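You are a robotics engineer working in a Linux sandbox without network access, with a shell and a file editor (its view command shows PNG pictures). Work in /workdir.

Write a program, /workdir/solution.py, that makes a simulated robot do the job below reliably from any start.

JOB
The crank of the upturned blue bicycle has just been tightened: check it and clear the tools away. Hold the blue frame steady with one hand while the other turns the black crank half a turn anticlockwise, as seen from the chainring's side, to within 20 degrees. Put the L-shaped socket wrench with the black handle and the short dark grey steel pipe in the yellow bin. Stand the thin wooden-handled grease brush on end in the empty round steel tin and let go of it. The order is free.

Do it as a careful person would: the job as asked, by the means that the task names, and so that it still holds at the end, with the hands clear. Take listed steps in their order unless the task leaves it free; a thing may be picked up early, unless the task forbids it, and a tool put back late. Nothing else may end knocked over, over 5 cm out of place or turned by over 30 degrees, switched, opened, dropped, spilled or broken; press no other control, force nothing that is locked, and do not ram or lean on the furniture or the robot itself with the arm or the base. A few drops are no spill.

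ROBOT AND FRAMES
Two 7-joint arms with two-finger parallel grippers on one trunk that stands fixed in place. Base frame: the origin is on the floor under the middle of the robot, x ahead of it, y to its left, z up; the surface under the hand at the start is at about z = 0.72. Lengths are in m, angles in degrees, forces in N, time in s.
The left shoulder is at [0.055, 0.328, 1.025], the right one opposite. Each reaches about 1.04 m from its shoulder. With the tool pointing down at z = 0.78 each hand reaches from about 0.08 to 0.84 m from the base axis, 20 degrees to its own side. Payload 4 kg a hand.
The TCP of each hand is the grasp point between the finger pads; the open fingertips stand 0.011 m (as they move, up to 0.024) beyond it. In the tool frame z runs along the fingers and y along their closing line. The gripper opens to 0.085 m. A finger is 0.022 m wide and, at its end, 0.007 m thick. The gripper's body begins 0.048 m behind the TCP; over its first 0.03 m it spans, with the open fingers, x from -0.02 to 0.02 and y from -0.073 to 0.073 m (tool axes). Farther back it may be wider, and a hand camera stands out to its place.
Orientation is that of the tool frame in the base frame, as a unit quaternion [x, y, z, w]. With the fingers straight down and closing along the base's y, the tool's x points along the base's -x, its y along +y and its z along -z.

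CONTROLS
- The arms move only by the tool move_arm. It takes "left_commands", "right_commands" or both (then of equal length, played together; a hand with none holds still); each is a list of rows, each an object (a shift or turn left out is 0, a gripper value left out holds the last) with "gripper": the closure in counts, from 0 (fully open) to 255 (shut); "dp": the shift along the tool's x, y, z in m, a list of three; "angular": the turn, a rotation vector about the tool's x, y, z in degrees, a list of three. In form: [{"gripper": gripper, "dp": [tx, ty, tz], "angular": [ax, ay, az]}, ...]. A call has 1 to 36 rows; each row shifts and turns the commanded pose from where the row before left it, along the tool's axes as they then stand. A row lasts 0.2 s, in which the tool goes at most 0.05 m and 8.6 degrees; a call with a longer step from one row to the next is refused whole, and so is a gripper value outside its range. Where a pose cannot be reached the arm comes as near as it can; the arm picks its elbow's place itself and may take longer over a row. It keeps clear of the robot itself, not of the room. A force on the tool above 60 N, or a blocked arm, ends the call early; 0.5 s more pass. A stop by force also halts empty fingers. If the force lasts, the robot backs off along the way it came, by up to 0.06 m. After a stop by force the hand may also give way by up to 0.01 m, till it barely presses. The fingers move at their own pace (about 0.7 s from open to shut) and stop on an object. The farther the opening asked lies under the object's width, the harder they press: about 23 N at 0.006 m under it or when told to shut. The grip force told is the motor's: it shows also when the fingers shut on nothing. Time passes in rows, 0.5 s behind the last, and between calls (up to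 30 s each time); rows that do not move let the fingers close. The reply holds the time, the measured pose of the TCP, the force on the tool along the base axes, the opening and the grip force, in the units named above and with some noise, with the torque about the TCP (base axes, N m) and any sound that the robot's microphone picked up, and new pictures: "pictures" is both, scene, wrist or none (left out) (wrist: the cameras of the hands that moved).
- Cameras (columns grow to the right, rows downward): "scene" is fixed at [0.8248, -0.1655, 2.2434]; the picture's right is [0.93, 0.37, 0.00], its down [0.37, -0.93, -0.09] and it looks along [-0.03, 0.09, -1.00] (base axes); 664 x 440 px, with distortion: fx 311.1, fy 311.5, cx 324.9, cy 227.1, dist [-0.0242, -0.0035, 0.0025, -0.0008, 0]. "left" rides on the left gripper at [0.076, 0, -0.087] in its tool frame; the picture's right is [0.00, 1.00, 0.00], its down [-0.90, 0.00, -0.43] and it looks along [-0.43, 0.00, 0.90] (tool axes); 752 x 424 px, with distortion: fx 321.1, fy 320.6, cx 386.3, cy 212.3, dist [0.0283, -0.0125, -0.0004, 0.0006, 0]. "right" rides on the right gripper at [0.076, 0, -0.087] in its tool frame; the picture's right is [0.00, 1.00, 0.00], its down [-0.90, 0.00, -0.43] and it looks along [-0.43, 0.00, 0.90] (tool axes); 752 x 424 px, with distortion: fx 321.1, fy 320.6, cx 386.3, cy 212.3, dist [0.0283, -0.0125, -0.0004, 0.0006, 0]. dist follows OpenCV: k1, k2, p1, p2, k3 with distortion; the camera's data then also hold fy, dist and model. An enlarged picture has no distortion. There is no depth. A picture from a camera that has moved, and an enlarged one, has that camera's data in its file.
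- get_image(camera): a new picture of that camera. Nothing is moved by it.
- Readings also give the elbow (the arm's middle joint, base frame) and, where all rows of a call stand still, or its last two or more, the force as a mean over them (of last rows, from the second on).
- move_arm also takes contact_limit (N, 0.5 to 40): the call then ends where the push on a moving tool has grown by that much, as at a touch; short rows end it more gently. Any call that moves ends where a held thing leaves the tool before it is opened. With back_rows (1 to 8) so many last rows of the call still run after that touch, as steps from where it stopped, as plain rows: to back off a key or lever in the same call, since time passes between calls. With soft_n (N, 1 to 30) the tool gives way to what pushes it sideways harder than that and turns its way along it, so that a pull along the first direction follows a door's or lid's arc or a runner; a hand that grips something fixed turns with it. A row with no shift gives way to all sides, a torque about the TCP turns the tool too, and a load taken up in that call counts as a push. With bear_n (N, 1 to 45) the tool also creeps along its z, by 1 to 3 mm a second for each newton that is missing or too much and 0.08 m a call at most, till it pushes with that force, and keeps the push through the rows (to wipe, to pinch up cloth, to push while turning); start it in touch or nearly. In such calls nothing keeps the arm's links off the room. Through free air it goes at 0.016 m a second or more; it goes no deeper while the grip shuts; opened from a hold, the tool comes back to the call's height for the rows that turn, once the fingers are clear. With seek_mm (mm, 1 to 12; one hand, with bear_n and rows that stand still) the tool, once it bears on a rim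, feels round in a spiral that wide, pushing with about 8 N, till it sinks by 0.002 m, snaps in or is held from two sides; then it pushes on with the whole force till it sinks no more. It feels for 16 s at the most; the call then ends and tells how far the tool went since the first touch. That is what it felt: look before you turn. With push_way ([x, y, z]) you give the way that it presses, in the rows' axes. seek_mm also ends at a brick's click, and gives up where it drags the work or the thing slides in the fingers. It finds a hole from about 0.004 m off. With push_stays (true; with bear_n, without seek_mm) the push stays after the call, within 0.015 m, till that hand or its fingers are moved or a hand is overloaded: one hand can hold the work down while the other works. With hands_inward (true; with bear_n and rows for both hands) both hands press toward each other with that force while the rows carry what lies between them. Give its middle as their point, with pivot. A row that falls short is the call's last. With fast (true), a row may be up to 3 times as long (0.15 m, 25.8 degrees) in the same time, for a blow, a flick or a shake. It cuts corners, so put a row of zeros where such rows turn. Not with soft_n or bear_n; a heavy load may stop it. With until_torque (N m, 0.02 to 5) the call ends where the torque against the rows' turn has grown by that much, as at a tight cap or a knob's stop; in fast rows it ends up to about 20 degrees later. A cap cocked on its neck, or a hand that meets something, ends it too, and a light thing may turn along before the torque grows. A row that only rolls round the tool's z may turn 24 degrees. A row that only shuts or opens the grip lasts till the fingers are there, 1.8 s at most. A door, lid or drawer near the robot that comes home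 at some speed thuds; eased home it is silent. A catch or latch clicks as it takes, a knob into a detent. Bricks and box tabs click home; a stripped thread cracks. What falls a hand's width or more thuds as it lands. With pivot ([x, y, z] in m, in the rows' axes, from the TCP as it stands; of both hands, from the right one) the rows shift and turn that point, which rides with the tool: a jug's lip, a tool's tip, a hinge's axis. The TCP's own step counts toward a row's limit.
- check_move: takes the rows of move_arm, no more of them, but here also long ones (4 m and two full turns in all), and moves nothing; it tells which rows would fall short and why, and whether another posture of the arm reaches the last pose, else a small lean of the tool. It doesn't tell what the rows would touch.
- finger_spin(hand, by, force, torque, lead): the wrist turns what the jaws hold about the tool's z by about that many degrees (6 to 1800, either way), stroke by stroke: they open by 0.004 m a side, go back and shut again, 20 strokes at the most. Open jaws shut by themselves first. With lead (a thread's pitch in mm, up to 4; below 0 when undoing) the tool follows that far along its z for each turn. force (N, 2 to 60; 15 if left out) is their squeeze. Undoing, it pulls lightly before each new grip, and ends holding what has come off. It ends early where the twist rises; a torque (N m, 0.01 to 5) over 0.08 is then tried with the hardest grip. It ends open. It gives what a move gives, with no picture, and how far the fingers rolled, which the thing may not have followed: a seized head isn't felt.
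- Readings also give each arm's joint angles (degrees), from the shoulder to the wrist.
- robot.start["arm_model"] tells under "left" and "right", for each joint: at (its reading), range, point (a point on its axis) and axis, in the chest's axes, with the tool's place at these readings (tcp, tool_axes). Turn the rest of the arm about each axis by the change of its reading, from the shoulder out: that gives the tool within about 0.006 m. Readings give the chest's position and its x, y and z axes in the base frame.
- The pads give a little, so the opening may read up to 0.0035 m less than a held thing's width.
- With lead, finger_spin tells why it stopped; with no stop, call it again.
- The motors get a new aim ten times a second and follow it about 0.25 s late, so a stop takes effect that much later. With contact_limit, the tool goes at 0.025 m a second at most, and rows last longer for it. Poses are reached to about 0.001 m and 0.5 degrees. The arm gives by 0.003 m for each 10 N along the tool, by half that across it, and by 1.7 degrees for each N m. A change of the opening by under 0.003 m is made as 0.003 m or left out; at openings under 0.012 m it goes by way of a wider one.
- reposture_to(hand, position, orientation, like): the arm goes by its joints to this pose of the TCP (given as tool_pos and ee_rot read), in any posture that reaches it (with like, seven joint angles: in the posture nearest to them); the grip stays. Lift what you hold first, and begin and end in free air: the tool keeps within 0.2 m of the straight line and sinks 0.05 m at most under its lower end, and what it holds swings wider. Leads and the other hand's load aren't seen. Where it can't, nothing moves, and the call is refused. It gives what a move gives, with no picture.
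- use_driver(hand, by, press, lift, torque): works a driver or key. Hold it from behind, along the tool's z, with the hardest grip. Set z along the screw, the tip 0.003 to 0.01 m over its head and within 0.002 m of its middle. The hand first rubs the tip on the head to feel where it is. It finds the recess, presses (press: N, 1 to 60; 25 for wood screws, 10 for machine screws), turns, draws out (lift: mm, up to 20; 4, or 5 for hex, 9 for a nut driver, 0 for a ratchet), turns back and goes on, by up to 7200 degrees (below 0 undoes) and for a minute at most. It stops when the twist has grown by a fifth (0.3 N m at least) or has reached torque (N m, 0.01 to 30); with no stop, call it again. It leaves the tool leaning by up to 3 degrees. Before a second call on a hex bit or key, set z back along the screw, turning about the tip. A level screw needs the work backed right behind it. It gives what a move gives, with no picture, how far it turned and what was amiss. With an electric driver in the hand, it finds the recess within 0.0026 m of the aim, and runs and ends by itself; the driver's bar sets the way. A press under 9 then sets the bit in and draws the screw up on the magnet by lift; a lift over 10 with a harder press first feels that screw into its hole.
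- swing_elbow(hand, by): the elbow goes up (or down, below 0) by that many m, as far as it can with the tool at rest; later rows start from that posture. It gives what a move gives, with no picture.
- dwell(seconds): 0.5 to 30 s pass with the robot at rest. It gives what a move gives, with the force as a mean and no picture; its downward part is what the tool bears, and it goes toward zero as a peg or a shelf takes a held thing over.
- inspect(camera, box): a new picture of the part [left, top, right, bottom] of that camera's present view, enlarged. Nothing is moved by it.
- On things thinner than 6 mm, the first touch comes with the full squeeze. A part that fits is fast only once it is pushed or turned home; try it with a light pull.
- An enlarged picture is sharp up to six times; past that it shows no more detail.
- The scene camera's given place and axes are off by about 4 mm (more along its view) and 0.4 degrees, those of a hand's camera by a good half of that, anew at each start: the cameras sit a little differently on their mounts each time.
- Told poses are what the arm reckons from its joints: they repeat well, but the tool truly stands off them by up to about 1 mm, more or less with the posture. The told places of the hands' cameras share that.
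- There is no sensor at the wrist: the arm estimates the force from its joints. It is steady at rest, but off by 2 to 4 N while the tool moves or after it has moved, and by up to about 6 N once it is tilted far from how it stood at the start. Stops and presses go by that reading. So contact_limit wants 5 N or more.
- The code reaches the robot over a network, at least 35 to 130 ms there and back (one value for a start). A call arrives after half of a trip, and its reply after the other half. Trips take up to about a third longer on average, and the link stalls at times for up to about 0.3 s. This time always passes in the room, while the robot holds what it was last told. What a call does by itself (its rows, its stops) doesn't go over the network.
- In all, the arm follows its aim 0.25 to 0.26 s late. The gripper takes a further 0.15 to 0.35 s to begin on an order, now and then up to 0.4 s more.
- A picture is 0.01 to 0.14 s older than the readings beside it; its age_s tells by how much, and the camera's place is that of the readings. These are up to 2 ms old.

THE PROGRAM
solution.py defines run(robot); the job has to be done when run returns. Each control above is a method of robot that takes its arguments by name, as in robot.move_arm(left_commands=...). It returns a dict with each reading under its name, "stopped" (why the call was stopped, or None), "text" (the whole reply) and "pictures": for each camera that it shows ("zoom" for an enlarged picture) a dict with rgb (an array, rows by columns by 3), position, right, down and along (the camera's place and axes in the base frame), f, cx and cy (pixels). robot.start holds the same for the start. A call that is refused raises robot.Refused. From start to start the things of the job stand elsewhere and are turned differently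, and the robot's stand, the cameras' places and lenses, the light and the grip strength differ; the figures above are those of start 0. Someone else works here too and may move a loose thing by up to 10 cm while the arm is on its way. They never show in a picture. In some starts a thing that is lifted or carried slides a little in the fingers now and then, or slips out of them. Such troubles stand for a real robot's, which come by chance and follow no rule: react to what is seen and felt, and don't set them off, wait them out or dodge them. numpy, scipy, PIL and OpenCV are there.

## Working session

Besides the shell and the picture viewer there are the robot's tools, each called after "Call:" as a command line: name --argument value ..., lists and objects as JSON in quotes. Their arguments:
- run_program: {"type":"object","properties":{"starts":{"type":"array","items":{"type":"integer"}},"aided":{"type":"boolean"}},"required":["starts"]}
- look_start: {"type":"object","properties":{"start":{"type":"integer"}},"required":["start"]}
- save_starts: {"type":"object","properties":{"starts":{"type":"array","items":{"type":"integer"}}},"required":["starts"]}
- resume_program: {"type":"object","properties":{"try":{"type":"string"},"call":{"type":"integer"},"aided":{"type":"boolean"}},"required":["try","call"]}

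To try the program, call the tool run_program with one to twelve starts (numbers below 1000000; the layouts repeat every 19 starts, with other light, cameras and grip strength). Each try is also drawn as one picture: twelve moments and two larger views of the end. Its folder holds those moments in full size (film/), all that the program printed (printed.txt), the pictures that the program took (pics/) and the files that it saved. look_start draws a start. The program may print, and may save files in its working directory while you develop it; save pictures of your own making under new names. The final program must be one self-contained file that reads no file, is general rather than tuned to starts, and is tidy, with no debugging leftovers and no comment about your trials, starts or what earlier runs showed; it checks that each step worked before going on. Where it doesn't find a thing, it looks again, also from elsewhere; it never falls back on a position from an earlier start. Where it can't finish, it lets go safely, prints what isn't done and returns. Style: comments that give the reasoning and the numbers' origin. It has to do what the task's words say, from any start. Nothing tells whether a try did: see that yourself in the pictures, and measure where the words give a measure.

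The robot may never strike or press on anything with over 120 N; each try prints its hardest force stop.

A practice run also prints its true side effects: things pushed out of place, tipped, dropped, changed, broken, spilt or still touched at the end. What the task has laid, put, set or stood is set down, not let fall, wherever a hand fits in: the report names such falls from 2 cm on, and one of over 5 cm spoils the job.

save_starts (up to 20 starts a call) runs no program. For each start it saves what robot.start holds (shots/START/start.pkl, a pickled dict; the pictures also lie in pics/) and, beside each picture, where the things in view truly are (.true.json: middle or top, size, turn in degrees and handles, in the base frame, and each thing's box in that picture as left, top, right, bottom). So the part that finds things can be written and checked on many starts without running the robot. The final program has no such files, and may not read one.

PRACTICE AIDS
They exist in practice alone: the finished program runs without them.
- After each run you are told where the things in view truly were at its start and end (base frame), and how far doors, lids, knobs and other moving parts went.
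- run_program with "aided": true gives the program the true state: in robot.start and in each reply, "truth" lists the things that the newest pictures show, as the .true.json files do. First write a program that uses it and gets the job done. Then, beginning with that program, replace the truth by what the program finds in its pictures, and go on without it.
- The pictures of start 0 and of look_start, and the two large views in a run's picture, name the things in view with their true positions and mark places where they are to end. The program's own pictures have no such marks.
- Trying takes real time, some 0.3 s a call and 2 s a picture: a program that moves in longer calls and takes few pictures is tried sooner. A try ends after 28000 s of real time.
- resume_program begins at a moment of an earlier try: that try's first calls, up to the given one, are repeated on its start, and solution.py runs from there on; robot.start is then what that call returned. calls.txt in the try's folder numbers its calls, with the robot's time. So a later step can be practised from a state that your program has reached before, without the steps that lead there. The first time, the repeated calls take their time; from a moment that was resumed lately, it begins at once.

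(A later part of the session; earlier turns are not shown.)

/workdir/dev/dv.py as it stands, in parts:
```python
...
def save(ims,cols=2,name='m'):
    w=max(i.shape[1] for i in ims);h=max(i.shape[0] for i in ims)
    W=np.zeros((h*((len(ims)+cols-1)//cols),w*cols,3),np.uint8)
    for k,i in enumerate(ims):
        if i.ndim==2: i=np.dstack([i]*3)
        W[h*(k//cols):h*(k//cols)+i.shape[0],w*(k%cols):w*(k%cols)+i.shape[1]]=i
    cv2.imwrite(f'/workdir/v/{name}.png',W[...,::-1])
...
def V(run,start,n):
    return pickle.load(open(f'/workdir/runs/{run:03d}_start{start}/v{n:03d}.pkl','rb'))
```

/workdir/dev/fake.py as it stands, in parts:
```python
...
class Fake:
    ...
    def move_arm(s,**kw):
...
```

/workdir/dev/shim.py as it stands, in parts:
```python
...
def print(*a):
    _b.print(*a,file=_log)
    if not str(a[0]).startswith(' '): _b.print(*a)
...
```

```bash
cd /workdir; python3 - <<'E'
import re
def show(s,a,b):
    L=open(f'runs/008_start{s}/log.txt').read().split('\n')
    for l in L[a:b]:
        if l.startswith('  view'):
            l=re.sub(r'\| (wrench|pipe|brush|tin|bin)',lambda m:'|'+m.group(1)[:2],l).replace(', ',',')
        print(l.replace('np.float64','')[:190])
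print('--10'); show(10,52,112)
E
```

```text
--10
  view 10 watch<take |wr [0.753,-0.172,0.73] y-168 t90 |bi [0.338,0.383,0.782] y115 t0 |pi [0.797,-0.234,0.732] y-157 t0 |br [0.335,-0.219,0.727] y1 t0 |ti [0.435,-0.422,0.757] y25 t0
   #52 t=137 move l n=1 [0.6972, -0.2112, 0.7868] q 54 77 23 29 6 54 -70 F [-0.4, 0.8, -0.4] o 0.0331 0.1 
   #53 t=139 move l n=2 cl [0.7231, -0.211, 0.751] q 50 85 23 15 5 58 -70 F [-1.7, 0.3, 1.9] o 0.0331 0.1 
   #54 t=140 move l n=1 [0.7229, -0.211, 0.7496] q 50 85 23 15 5 58 -70 F [-1.1, 1.0, 0.9] o 0.0203 29.9 
   #55 t=142 move l n=4 [0.7223, -0.2113, 0.7891] q 51 82 23 16 5 60 -68 F [-1.0, 0.9, -1.2] o 0.02 29.9 
  view 11 take<clear_away |wr [0.753,-0.173,0.767] y-169 t96 |bi [0.338,0.383,0.782] y115 t0 |pi [0.797,-0.234,0.732] y-158 t0 |br [0.335,-0.219,0.727] y1 t0 |ti [0.435,-0.422,0.757] y25 t0
   HOLD socket wrench off [ 0.3 -0.9 -3.2] z [0.731, 0.803] expected [(0.759), (0.781)]
   #57 t=144 move l n=5 [0.665, -0.2112, 0.9052] q 58 65 23 34 7 60 -68 F [-0.4, 0.4, -1.2] o 0.02 29.3 
   #58 t=151 move l n=30 [0.3673, 0.4145, 0.9042] q -28 42 -28 91 16 89 144 F [-0.8, 1.4, -3.2] o 0.02 29.9 
  view 12 carry<lay_in_bin |wr [0.345,0.376,0.877] y22 t88 |bi [0.316,0.436,0.782] y99 t0 |pi [0.797,-0.234,0.732] y-158 t0 |br [0.335,-0.219,0.727] y1 t0 |ti [0.435,-0.422,0.757] y25 t0
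   HOLD socket wrench off [-1.  -3.3 -4.4] z [0.843, 0.91] expected [(0.865), (0.897)]
  view 13 watch<carry |wr [0.345,0.376,0.877] y22 t88 |bi [0.316,0.436,0.782] y99 t0 |pi [0.797,-0.234,0.732] y-158 t0 |br [0.335,-0.219,0.727] y1 t0 |ti [0.435,-0.422,0.757] y25 t0
  view 14 watch<carry |wr [0.346,0.376,0.877] y22 t88 |bi [0.316,0.436,0.782] y99 t0 |pi [0.797,-0.234,0.732] y-158 t0 |br [0.335,-0.219,0.727] y1 t0 |ti [0.435,-0.422,0.757] y25 t0
   #62 t=159 move l n=36 [0.3573, 0.4468, 0.9042] q 18 55 57 88 -16 96 -66 F [-0.2, 0.4, -1.7] o 0.0203 29.3 
   #63 t=162 move l n=12 [0.3541, 0.4582, 0.9044] q 32 68 89 97 -32 94 -129 F [0.1, 1.4, -1.9] o 0.02 29.9 
  view 15 carry<lay_in_bin |wr [0.327,0.423,0.893] y14 t90 |bi [0.254,0.55,0.782] y161 t0 |pi [0.797,-0.234,0.732] y-158 t0 |br [0.335,-0.219,0.727] y1 t0 |ti [0.435,-0.422,0.757] y25 t0
   HOLD socket wrench off [-5.3 -0.2 11.9] z [0.856, 0.931] expected [(0.866), (0.898)]
  view 16 watch<carry |wr [0.327,0.423,0.893] y14 t90 |bi [0.254,0.55,0.782] y161 t0 |pi [0.797,-0.234,0.732] y-158 t0 |br [0.335,-0.219,0.727] y1 t0 |ti [0.435,-0.422,0.757] y25 t0
  view 17 watch<carry |wr [0.327,0.423,0.893] y14 t90 |bi [0.254,0.55,0.782] y161 t0 |pi [0.797,-0.234,0.732] y-158 t0 |br [0.335,-0.219,0.727] y1 t0 |ti [0.435,-0.422,0.757] y25 t0
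   #67 t=170 move l n=36 [0.2729, 0.559, 0.9047] q -45 46 0 84 2 98 80 F [-1.0, 0.5, -2.2] o 0.02 30.0 
   #68 t=172 move l n=10 [0.2494, 0.5891, 0.9037] q -65 41 -22 90 11 88 144 F [-1.8, 0.3, -1.8] o 0.02 29.6 
  view 18 carry<lay_in_bin |wr [0.267,0.549,0.892] y76 t89 |bi [0.3,0.528,0.782] y151 t0 |pi [0.797,-0.234,0.732] y-158 t0 |br [0.335,-0.219,0.727] y1 t0 |ti [0.435,-0.422,0.757] y25 t0
   HOLD socket wrench off [-0.  -1.  -0.1] z [0.856, 0.927] expected [(0.876), (0.908)]
  view 19 watch<carry |wr [0.267,0.549,0.891] y76 t89 |bi [0.3,0.528,0.782] y151 t0 |pi [0.797,-0.234,0.732] y-158 t0 |br [0.335,-0.219,0.727] y1 t0 |ti [0.435,-0.422,0.757] y25 t0
  view 20 watch<carry |wr [0.267,0.549,0.891] y76 t89 |bi [0.3,0.528,0.782] y151 t0 |pi [0.797,-0.234,0.732] y-158 t0 |br [0.335,-0.219,0.727] y1 t0 |ti [0.435,-0.422,0.757] y25 t0
   #72 t=173 move l n=2 [0.3022, 0.5673, 0.904] q -57 44 -24 86 13 91 143 F [-1.3, -0.2, -1.7] o 0.02 29.4 
  view 21 carry<lay_in_bin |wr [0.313,0.524,0.892] y66 t89 |bi [0.3,0.528,0.782] y151 t0 |pi [0.797,-0.234,0.732] y-158 t0 |br [0.335,-0.219,0.727] y1 t0 |ti [0.435,-0.422,0.757] y25 t0
   HOLD socket wrench off [ 0.3 -0.1 -0.3] z [0.856, 0.928] expected [(0.876), (0.908)]
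  view 22 watch<carry |wr [0.313,0.524,0.892] y66 t89 |bi [0.3,0.528,0.782] y151 t0 |pi [0.797,-0.234,0.732] y-158 t0 |br [0.335,-0.219,0.727] y1 t0 |ti [0.435,-0.422,0.757] y25 t0
   #75 t=180 move l n=4 cl [0.3019, 0.5674, 0.7536] q -55 58 -21 90 18 74 140 F [-1.1, 0.5, 1.0] o 0.02 30.0 stopped in row 4 (left hand): the force on the tool changed by as much as was ask
  view 23 lay_in_bin<clear_away |wr [0.309,0.523,0.734] y62 t90 |bi [0.3,0.528,0.782] y151 t0 |pi [0.797,-0.234,0.732] y-158 t0 |br [0.335,-0.219,0.727] y1 t0 |ti [0.435,-0.422,0.757] y25 t0
   #77 t=182 move l n=1 [0.3019, 0.5674, 0.7536] q -55 58 -21 90 18 74 140 F [-1.0, 0.5, 0.4] o 0.0275 0.0 
   #78 t=184 move l n=8 [0.3032, 0.568, 0.9051] q -57 44 -25 86 13 91 142 F [-0.2, -0.7, -0.6] o 0.0275 0.1 
   #79 t=185 move l n=1 [0.3034, 0.5679, 0.9048] q -57 44 -25 86 13 91 142 F [0.2, -0.8, -0.8] o 0.0851 0.1 
   #80 t=186 move l n=2 [0.3037, 0.5677, 0.9446] q -57 41 -26 83 12 97 143 F [0.0, 1.5, -0.3] o 0.0851 0.0 
   #81 t=190 repo l n=0 [0.2918, 0.5451, 0.9668] q -49 21 -11 100 6 79 86 F [0.0, 0.9, 0.9] o 0.0851 0.0 
   #82 t=194 repo l n=0 [0.2814, 0.5221, 0.9888] q -43 2 -2 116 0 62 25 F [-0.1, 0.8, 1.4] o 0.0851 0.0 
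  view 24 look_down<clear_away |wr [0.309,0.523,0.734] y62 t90 |bi [0.3,0.528,0.782] y151 t0 |pi [0.797,-0.234,0.732] y-158 t0 |br [0.335,-0.219,0.727] y1 t0 |ti [0.435,-0.422,0.757] y25 t0
   #84 t=198 move l n=5 [0.3294, 0.5497, 1.1402] q -41 5 -2 84 0 91 39 F [-0.9, 0.9, -0.2] o 0.0851 0.0 
   #85 t=200 move r n=1 [0.3298, -0.55, 1.1405] q -7 4 36 85 -3 91 43 F [0.5, 0.2, 0.4] o 0.0367 0.0 
   #86 t=203 repo r n=0 [0.7788, -0.2412, 0.9448] q 5 58 -2 32 -2 81 17 F [-0.4, -0.7, 0.5] o 0.0367 0.0 
   #87 t=204 move r n=2 [0.7783, -0.242, 0.9051] q 5 58 -2 38 -1 74 17 F [0.8, 1.4, 1.0] o 0.0367 0.1 
  view 25 watch<take |wr [0.309,0.523,0.734] y62 t90 |bi [0.3,0.528,0.782] y151 t0 |pi [0.797,-0.234,0.732] y-158 t0 |br [0.335,-0.219,0.727] y1 t0 |ti [0.435,-0.422,0.757] y25 t0
   #89 t=205 move r n=3 [0.7872, -0.2374, 0.7901] q 6 66 -2 43 -2 62 17 F [0.1, 0.5, 2.0] o 0.0367 0.0 
  view 26 watch<take |wr [0.309,0.523,0.734] y62 t90 |bi [0.3,0.528,0.782] y151 t0 |pi [0.797,-0.234,0.732] y-158 t0 |br [0.335,-0.219,0.727] y1 t0 |ti [0.435,-0.422,0.757] y25 t0
   #91 t=206 move r n=1 [0.7873, -0.2375, 0.7903] q 6 66 -2 43 -1 62 17 F [-0.7, 0.1, 1.5] o 0.0367 0.1 
   #92 t=209 move r n=2 cl [0.7942, -0.2346, 0.7456] q 6 70 -2 41 -2 59 17 F [0.4, -0.7, 1.4] o 0.0364 0.1 
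   #93 t=210 move r n=1 [0.7943, -0.2346, 0.7458] q 6 70 -2 41 -2 59 17 F [0.7, -1.3, 3.0] o 0.0248 29.9 
   #94 t=211 move r n=4 [0.794, -0.2351, 0.7863] q 6 68 -2 40 -1 63 16 F [0.5, 0.5, -1.4] o 0.0248 30.1 
  view 27 take<clear_away |wr [0.309,0.523,0.734] y62 t90 |bi [0.3,0.528,0.782] y151 t0 |pi [0.797,-0.234,0.773] y-158 t0 |br [0.335,-0.219,0.727] y1 t0 |ti [0.435,-0.422,0.757] y25 t0
   HOLD steel pipe off [-0.5  0.1  0. ] z [0.761, 0.786] expected [(0.76), (0.785)]
   #96 t=213 move r n=5 [0.778, -0.2421, 0.9038] q 5 59 -2 37 -1 74 16 F [1.2, 0.6, -1.8] o 0.0248 29.9 
   #97 t=217 move r n=18 [0.3833, 0.0019, 0.905] q 67 32 23 93 -3 60 -105 F [0.6, 1.1, -2.1] o 0.0248 29.7 
   #98 t=219 move r n=5 [0.3833, 0.0019, 0.785] q 65 43 20 100 -7 42 -104 F [1.0, -1.2, -1.5] o 0.0248 30.1 
   #99 t=221 move r n=2 cl [0.3834, 0.0023, 0.7457] q 64 48 19 100 -8 38 -103 F [1.2, 0.3, -0.6] o 0.0248 29.5 stopped in row 2 (right hand): the force on the tool changed by as much as was 
   #100 t=222 move r n=1 [0.3835, 0.0023, 0.7458] q 64 48 19 100 -8 38 -103 F [1.0, 0.4, 2.1] o 0.0324 0.0 
   #101 t=225 move r n=9 [0.3828, 0.0027, 0.9059] q 67 32 24 93 -4 60 -104 F [0.1, -0.6, 1.3] o 0.0324 0.1 
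   #102 t=230 move r n=2 [0.3835, 0.0025, 0.9454] q 67 30 24 89 -2 66 -104 F [-0.4, 0.4, 2.2] o 0.0324 0.1 
   #103 t=233 repo r n=0 [0.3653, -0.1819, 1.0098] q 48 9 20 104 2 70 -69 F [0.8, -0.3, 1.2] o 0.0324 0.0 
   #104 t=236 repo r n=0 [0.3474, -0.3657, 1.0746] q 15 -2 19 103 3 80 -17 F [1.2, 0.6, 1.8] o 0.0324 0.1 
```

```bash
cd /workdir && grep -B12 -A3 "^Trying" runs/008_start5/log.txt | grep -v "^  view" | cut -c1-130; echo; tail -24 runs/008_start0/log.txt | sed 's/| wrench.*| brush/brush/' | cut -c1-160 | head -16; for s in 0 2 3 4 5 7 9 10; do grep "HOLD" runs/008_start$s/log.txt | sed 's/np.float64//g; s/ *HOLD//; s/expected/e/' | awk -v s=$s 'NR%2==0{print s,$0}'; done
```

```text
   #43 t=123 repo r n=0 [0.3295, -0.5504, 1.1401] q -37 4 3 85 0 91 40 F [-0.2, -1.0, -0.9] o 0.0852 0.0 
   #44 t=129 repo l n=0 [0.585, 0.2696, 1.1423] q -26 0 -22 124 64 -18 -26 F [-0.3, -0.6, -0.3] o 0.0852 0.0 
   #45 t=134 repo l n=0 [0.4721, 0.2389, 1.1572] q 1 -9 1 106 -23 51 42 F [-0.5, 0.7, -0.2] o 0.0852 0.0 
   #46 t=138 repo l n=0 [0.3594, 0.2092, 1.172] q 18 -5 -5 89 2 88 -14 F [-0.2, 0.5, -0.3] o 0.0852 0.0 
   #48 t=141 move l n=1 [0.3594, 0.2093, 1.1721] q 18 -5 -5 89 2 88 -14 F [-0.3, 0.4, -0.4] o 0.0336 0.1 
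   #49 t=144 repo l n=0 [0.5291, 0.028, 1.0587] q 40 24 5 75 5 67 -44 F [0.0, 0.2, -0.5] o 0.0336 0.0 
   #50 t=147 repo l n=0 [0.699, -0.1528, 0.945] q 47 62 16 28 2 69 -56 F [-1.6, 1.2, -0.2] o 0.0336 0.0 
   #51 t=148 move l n=2 [0.6982, -0.1528, 0.9047] q 48 63 16 34 2 62 -57 F [-0.3, 0.3, 0.8] o 0.0336 0.0 
   #53 t=149 move l n=3 [0.7252, -0.1564, 0.7945] q 46 73 16 31 2 54 -59 F [0.1, -0.7, 0.2] o 0.0336 0.1 
   #54 t=150 move l n=1 [0.7223, -0.1534, 0.7866] q 46 73 17 34 2 53 -59 F [-0.2, -0.9, -0.4] o 0.0336 0.0 
Trying again: the left hand did not get to its place (out of reach).
   #55 t=151 move l n=6 [0.7223, -0.1532, 0.9041] q 45 68 16 23 2 68 -56 F [0.6, -1.3, -0.5] o 0.0336 0.0 
   #56 t=154 move l n=1 [0.7223, -0.1534, 0.9044] q 45 68 16 23 2 68 -56 F [-0.2, -0.7, -0.2] o 0.0336 0.1 
   #57 t=155 move l n=2 [0.7141, -0.1479, 0.9445] q 45 65 16 23 2 71 -55 F [-0.4, -0.1, -1.3] o 0.0336 0.0 

   #108 t=243 move r n=1 [0.5228, -0.0829, 0.7476] q -8 58 -31 95 -8 32 97 F [-1.6, -1.0, 0.2] o 0.0127 22.9 
   #109 t=244 move r n=4 [0.5231, -0.083, 0.7878] q -8 53 -32 95 -9 36 95 F [-1.7, -1.3, 0.6] o 0.0127 22.9 
  view 25 take<clear_away brush [0.516, -0.036, 0.767] y100 t2 | tin [0.406, -0.388, 0.757] y108 t0
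   HOLD grease brush off [ 1.  -1.2 -0.2] z [0.759, 0.775] expected [np.float64(0.759), np.float64(0.776)]
   #111 t=246 move r n=5 [0.5317, -0.1325, 0.9055] q -16 42 -35 90 -10 54 94 F [-1.9, 0.8, 0.2] o 0.0127 23.2 
   #112 t=250 move r n=16 [0.3801, -0.3858, 0.9491] q -10 9 0 116 0 54 6 F [1.7, 1.3, -0.3] o 0.0127 22.7 
  view 26 look_down<stand_in_tin brush [0.412, -0.388, 0.907] y-4 t29 | tin [0.406, -0.388, 0.757] y108 t0
   #114 t=251 move r n=2 [0.3802, -0.3856, 1.0005] q -10 5 0 110 0 65 6 F [0.8, 0.8, -1.0] o 0.0127 22.7 
   #115 t=254 move r n=14 [0.4057, -0.383, 1.0002] q -29 27 15 100 -38 92 -34 F [-3.0, -0.1, 0.4] o 0.0127 22.5 
   #116 t=255 move r n=2 [0.4061, -0.3833, 0.9648] q -29 30 14 103 -39 87 -30 F [-2.0, 0.6, 0.8] o 0.0127 23.2 
  view 27 carry<stand_in_tin brush [0.407, -0.374, 0.914] y-88 t77 | tin [0.406, -0.388, 0.757] y108 t0
   HOLD grease brush off [0.9 0.9 0.2] z [0.831, 0.996] expected [np.float64(0.829), np.float64(1.0)]
  view 28 watch<carry brush [0.407, -0.374, 0.914] y-88 t77 | tin [0.406, -0.388, 0.757] y108 t0
   #119 t=261 move r n=5 cl [0.406, -0.3623, 0.8573] q -28 41 13 110 -45 73 -19 F [-2.1, -0.1, 2.2] o 0.0127 22.4 stopped in row 5 (right hand): the force on th
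  view 29 stand_in_tin<clear_away brush [0.407, -0.354, 0.806] y-89 t76 | tin [0.406, -0.388, 0.758] y107 t0
   #121 t=262 move r n=1 [0.4063, -0.3635, 0.8574] q -28 42 13 110 -45 73 -19 F [-2.6, 0.1, 0.9] o 0.0203 0.1 
0  socket wrench off [-0.8 -2.3  2.1] z [0.858, 0.913] e [(0.871), (0.897)]
0  steel pipe off [ 1.3  2.  -0.6] z [0.876, 0.909] e [(0.879), (0.904)]
0  grease brush off [0.9 0.9 0.2] z [0.831, 0.996] e [(0.829), (1.0)]
2  socket wrench off [1.7 1.4 0.7] z [0.859, 0.901] e [(0.861), (0.899)]
2  steel pipe off [-1.3  1.3  0.2] z [0.873, 0.907] e [(0.878), (0.903)]
2  grease brush off [-0.9  0.2 -0.1] z [0.832, 0.998] e [(0.828), (0.999)]
3  socket wrench off [-0.1 -0.2  0.9] z [0.87, 0.897] e [(0.87), (0.897)]
3  steel pipe off [-0.  -0.4  0.5] z [0.875, 0.909] e [(0.879), (0.904)]
3  grease brush off [ 0.8 -0.9 -0.5] z [0.831, 0.997] e [(0.829), (1.0)]
4  socket wrench off [0.5 0.4 0.4] z [0.871, 0.898] e [(0.871), (0.897)]
4  steel pipe off [ 0.9 -0.2 -0.2] z [0.874, 0.908] e [(0.878), (0.904)]
4  grease brush off [-0.9  0.1 -0.8] z [0.832, 0.998] e [(0.829), (0.999)]
5  socket wrench off [ 0.1 -0.6  0.1] z [0.871, 0.898] e [(0.87), (0.898)]
5  steel pipe off [ 1.2 -1.4 -0.6] z [0.875, 0.908] e [(0.878), (0.904)]
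5  grease brush off [-0.5 -0.5 -0.4] z [0.832, 0.997] e [(0.829), (0.999)]
7  socket wrench off [-0.4 -1.  -0.6] z [0.869, 0.896] e [(0.87), (0.897)]
7  steel pipe off [0.7 0.2 0.3] z [0.875, 0.909] e [(0.879), (0.904)]
7  grease brush off [ 0.5  0.4 -0.4] z [0.831, 0.997] e [(0.829), (0.999)]
9  socket wrench off [-0.1  0.3 -0.1] z [0.869, 0.895] e [(0.869), (0.895)]
9  steel pipe off [ 0.2  0.7 -0.1] z [0.875, 0.908] e [(0.879), (0.905)]
9  grease brush off [ 0.3  0.1 -0.5] z [0.832, 0.997] e [(0.829), (0.999)]
10  socket wrench off [-1.  -3.3 -4.4] z [0.843, 0.91] e [(0.865), (0.897)]
10  socket wrench off [-0.  -1.  -0.1] z [0.856, 0.927] e [(0.876), (0.908)]
10  steel pipe off [-0.5  0.1  0. ] z [0.761, 0.786] e [(0.76), (0.785)]
10  steel pipe off [-0.7 -0.7 -0.3] z [0.875, 0.909] e [(0.879), (0.905)]
10  grease brush off [-1.5 -0.1 -0.1] z [0.833, 0.999] e [(0.829), (0.999)]
```

```bash
cd /workdir && python3 - <<'E'
import sys; sys.path.insert(0,'dev')
from dv import *
save([V(8,s,n)['pic']['rgb'] for s,n in ((10,10),(10,11),(10,12),(0,11),(0,12),(3,12))],2)
for s in (0,2,3,4,5,7,9,10):
    v=V(8,s,11); h=v['hold']; print(s,v['side'],v['tag'],(h[:3,3]*1000).round(1),'axis',h[:3,0].round(2),'side',h[:3,1].round(2), v['opening'])
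E
for s in 0 2 3 4 5 7 9 10; do grep -m3 " o 0.020" runs/008_start$s/log.txt | tail -1 | awk '{print $NF}'; done
```

```text
0 right take<clear_away [ 5.7  0.  22.8] axis [0.95 0.   0.31] side [ 0.05 -0.99 -0.13] 0.02
2 right take<clear_away [-2.5  0.  20.2] axis [ 0.98 -0.    0.18] side [ 0.02 -0.99 -0.14] 0.0203
3 right take<clear_away [-1.7  0.  19.4] axis [ 0.99 -0.    0.17] side [ 0.02 -0.99 -0.14] 0.0205
4 right take<clear_away [ 5.7  0.  22.8] axis [0.95 0.   0.31] side [ 0.04 -0.99 -0.13] 0.0204
0.1
44.6
31.6
27.9
27.0
37.9
40.3
0.0Traceback (most recent call last):
  File "<stdin>", line 5, in <module>
TypeError: 'NoneType' object is not subscriptable
```

View /workdir/v/m.png

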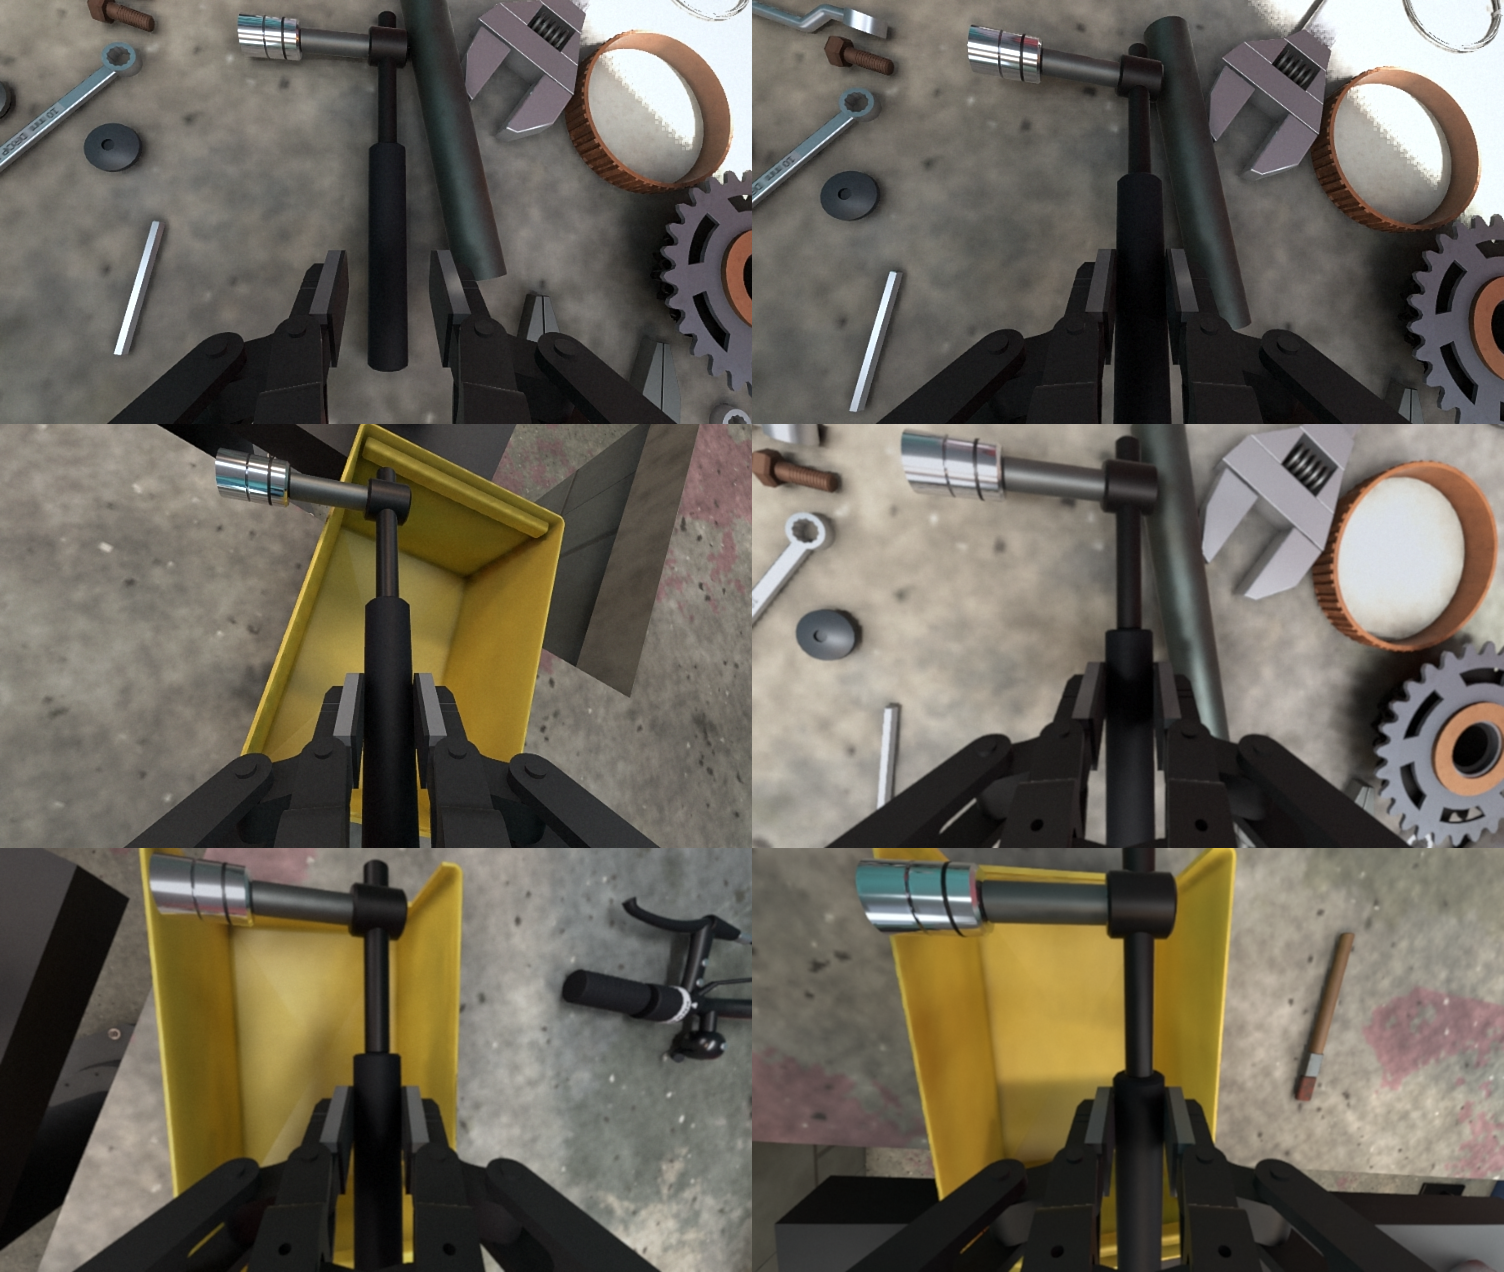

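```bash
cd /workdir && tail -14 runs/008_start0/log.txt | sed 's/| wrench.*| brush/brush/' | cut -c1-160 | head -9; grep -h "HOLD socket" runs/008_start0/log.txt | cut -c1-100; for s in 2 3 4 5 7 9 10; do grep "view.*stand_in_tin<clear" runs/008_start$s/log.txt | sed 's/.*| brush/brush/' | tr '\n' ' '; echo; done; grep -n "view 11" -B2 runs/008_start3/log.txt | cut -c1-100; cp solution.py dev/sol_keep.py; cat > solution.py <<'E'
import numpy as np
def run(robot):
    def rd():
        r=robot.dwell(seconds=3); return np.array(r['right_force']),np.array(r['right_moment']),r
    robot.move_arm(right_commands=[{'dp':[0.005,0,0.028]}])
    rd(); F0,M0,r=rd()
    print(r['right_tool_pos'],r['right_ee_rot'],F0,M0)
    robot.move_arm(right_commands=[{'gripper':150}])
    F1,M1,r=rd()
    print(F1,M1,F0-F1,M0-M1)
E
```

```text
  view 27 carry<stand_in_tin brush [0.407, -0.374, 0.914] y-88 t77 | tin [0.406, -0.388, 0.757] y108 t0
   HOLD grease brush off [0.9 0.9 0.2] z [0.831, 0.996] expected [np.float64(0.829), np.float64(1.0)]
  view 28 watch<carry brush [0.407, -0.374, 0.914] y-88 t77 | tin [0.406, -0.388, 0.757] y108 t0
   #119 t=261 move r n=5 cl [0.406, -0.3623, 0.8573] q -28 41 13 110 -45 73 -19 F [-2.1, -0.1, 2.2] o 0.0127 22.4 stopped in row 5 (right hand): the force on th
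  view 29 stand_in_tin<clear_away brush [0.407, -0.354, 0.806] y-89 t76 | tin [0.406, -0.388, 0.758] y107 t0
   #121 t=262 move r n=1 [0.4063, -0.3635, 0.8574] q -28 42 13 110 -45 73 -19 F [-2.6, 0.1, 0.9] o 0.0203 0.1 
   #122 t=264 move r n=1 [0.4063, -0.3635, 0.8574] q -28 42 13 110 -45 73 -19 F [-2.5, 0.1, 0.9] o 0.0497 0.1 
   #123 t=265 move r n=4 [0.4054, -0.4236, 0.909] q -32 39 16 100 -39 85 -22 F [-0.9, 0.3, -0.5] o 0.0497 0.0 
   #124 t=266 move r n=3 [0.4061, -0.4225, 1.0092] q -32 30 17 94 -37 96 -32 F [-1.4, 0.1, -0.1] o 0.0497 0.0 
   HOLD socket wrench off [ 0.6 -2.7  1.3] z [0.741, 0.803] expected [np.float64(0.76), np.float64(0
   HOLD socket wrench off [-0.8 -2.3  2.1] z [0.858, 0.913] expected [np.float64(0.871), np.float64(
brush [0.551, -0.203, 0.806] y75 t77 | tin [0.561, -0.17, 0.758] y-4 t0 brush [0.552, -0.203, 0.806] y77 t77 | tin [0.561, -0.17, 0.757] y-4 t0 
brush [0.419, -0.385, 0.806] y70 t76 | tin [0.426, -0.352, 0.757] y-159 t0 brush [0.417, -0.385, 0.806] y66 t75 | tin [0.426, -0.352, 0.757] y-159 t0 
brush [0.452, -0.206, 0.806] y-164 t77 | tin [0.419, -0.215, 0.758] y64 t0 brush [0.452, -0.206, 0.806] y-163 t77 | tin [0.419, -0.215, 0.757] y64 t0 
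brush [0.423, -0.376, 0.806] y73 t77 | tin [0.43, -0.344, 0.757] y-87 t0 brush [0.423, -0.376, 0.806] y74 t76 | tin [0.43, -0.344, 0.757] y-87 t0 
brush [0.25, -0.17, 0.806] y-29 t77 | tin [0.28, -0.187, 0.757] y70 t0 brush [0.25, -0.17, 0.807] y-28 t77 | tin [0.28, -0.187, 0.757] y70 t0 
brush [0.466, -0.436, 0.806] y148 t76 | tin [0.436, -0.419, 0.758] y-118 t0 brush [0.465, -0.438, 0.806] y142 t76 | tin [0.436, -0.419, 0.757] y-118 t0 
brush [0.426, -0.456, 0.806] y74 t77 | tin [0.435, -0.423, 0.757] y25 t0 brush [0.426, -0.456, 0.806] y74 t76 | tin [0.435, -0.423, 0.757] y25 t0 
57-   #55 t=153 move r n=1 [0.7574, -0.2006, 0.7493] q 16 65 5 54 5 52 -4 F [-2.2, 2.3, -0.6] o 0.02
58-   #56 t=154 move r n=4 [0.7577, -0.2002, 0.7895] q 16 62 5 53 5 56 -4 F [0.9, 3.1, -3.6] o 0.020
59:  view 11 take<clear_away | wrench [0.753, -0.169, 0.771] y-168 t90 | bin [0.332, 0.256, 0.782] y
```

Call:
resume_program --try "008_start3" --call 56 --aided true

```text
start 3: the program ran to its end; ended at 166 s after 5 calls; force stops 0; side effects: none; picture: runs/009_start3/film.png
truly, at the start (base frame, m): bicycle frame middle [0.969, 0.06, 1.018], turned -90.0 degrees; crank middle [0.914, 0.011, 1.289], turned to -0.5 degrees (shut 0.0, open 360.0); socket wrench middle [0.753, -0.172, 0.73], turned -168.0 degrees; spares bin middle [0.332, 0.256, 0.782], turned 101.0 degrees; steel pipe middle [0.797, -0.234, 0.732], turned -157.0 degrees; grease brush middle [0.389, 0.02, 0.727], turned -177.0 degrees; open tin middle [0.426, -0.352, 0.757], turned -159.0 degrees
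truly, at the end (base frame, m): bicycle frame middle [0.969, 0.06, 1.018], turned -90.0 degrees; crank middle [0.91, 0.033, 1.277], turned to 181.5 degrees (shut 0.0, open 360.0); socket wrench middle [0.759, -0.169, 0.73], turned -163.0 degrees; spares bin middle [0.332, 0.256, 0.782], turned 101.0 degrees; steel pipe middle [0.797, -0.234, 0.732], turned -158.0 degrees; grease brush middle [0.389, 0.02, 0.727], turned -177.0 degrees; open tin middle [0.426, -0.352, 0.757], turned -159.0 degrees; sliding jaw middle [0.843, -0.246, 0.728], slid to 0.024 (shut 0.0, open 0.03); thumb screw middle [0.877, -0.284, 0.729], turned to 1920.0 degrees (shut 0.0, open 2400.0); steel pin middle [0.679, -0.099, 0.723], turned -177.0 degrees; crank dust cap middle [0.742, -0.066, 0.724], turned -90.0 degrees; rusty bolt middle [0.813, -0.049, 0.726], turned -90.0 degrees; jar lid middle [0.844, -0.36, 0.729], turned -90.0 degrees; pliers handle middle [0.627, -0.314, 0.725], turned to 0.0 degrees (shut 0.0, open 28.0); black pliers middle [0.625, -0.325, 0.725], turned 10.0 degrees; 10 mm spanner middle [0.73, -0.022, 0.723], turned 152.0 degrees
truly, parts that move: crank turns from 0 (shut) to 360 (open) degrees: -0.5 at the start, -1.3 to 181.5 on the way, 181.5 at the end; rear derailleur turns from -14 (shut) to 14 (open) degrees: -0.4 at the start, -1 to -0.4 on the way, -1 at the end; chain turns from -100 (shut) to 100 (open) degrees: 13.7 at the start, 13.7 to 13.7 on the way, 13.7 at the end; chain turns from -100 (shut) to 100 (open) degrees: -7.9 at the start, -7.9 to -7.4 on the way, -7.4 at the end; chain turns from -100 (shut) to 100 (open) degrees: 3.9 at the start, 3.6 to 3.9 on the way, 3.6 at the end; chain turns from -100 (shut) to 100 (open) degrees: -5.7 at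 the start, -5.9 to -5.7 on the way, -5.9 at the end; chain turns from -100 (shut) to 100 (open) degrees: 8.6 at the start, 8.6 to 8.8 on the way, 8.8 at the end; chain turns from -100 (shut) to 100 (open) degrees: -4.7 at the start, -4.7 to -4.4 on the way, -4.4 at the end
[0.7676, -0.2016, 0.7635] [0.988, 0.11, 0.094, 0.061] [-0.2  3.3 -4.1] [-0.38 -0.13 -0.02]
[0.6 2.4 0. ] [-0.32  0.01 -0.15] [-0.8  0.9 -4.1] [-0.06 -0.14  0.13]
```

```bash
cd /workdir && grep "^  view 3[01]" runs/008_start0/log.txt | sed 's/| wrench.*| brush/brush/' | cut -c1-160; python3 - <<'E'
import sys; sys.path.insert(0,'dev')
from dv import *
save([V(8,s,n)['pic']['rgb'] for s,n in ((0,26),(0,29),(0,30),(0,31),(2,30),(2,31))],2)
E
```

```text
  view 30 stand_in_tin<clear_away brush [0.409, -0.365, 0.788] y-91 t47 | tin [0.406, -0.388, 0.757] y107 t0
  view 31 look_down<clear_away brush [0.409, -0.365, 0.788] y-91 t47 | tin [0.406, -0.388, 0.757] y107 t0
```

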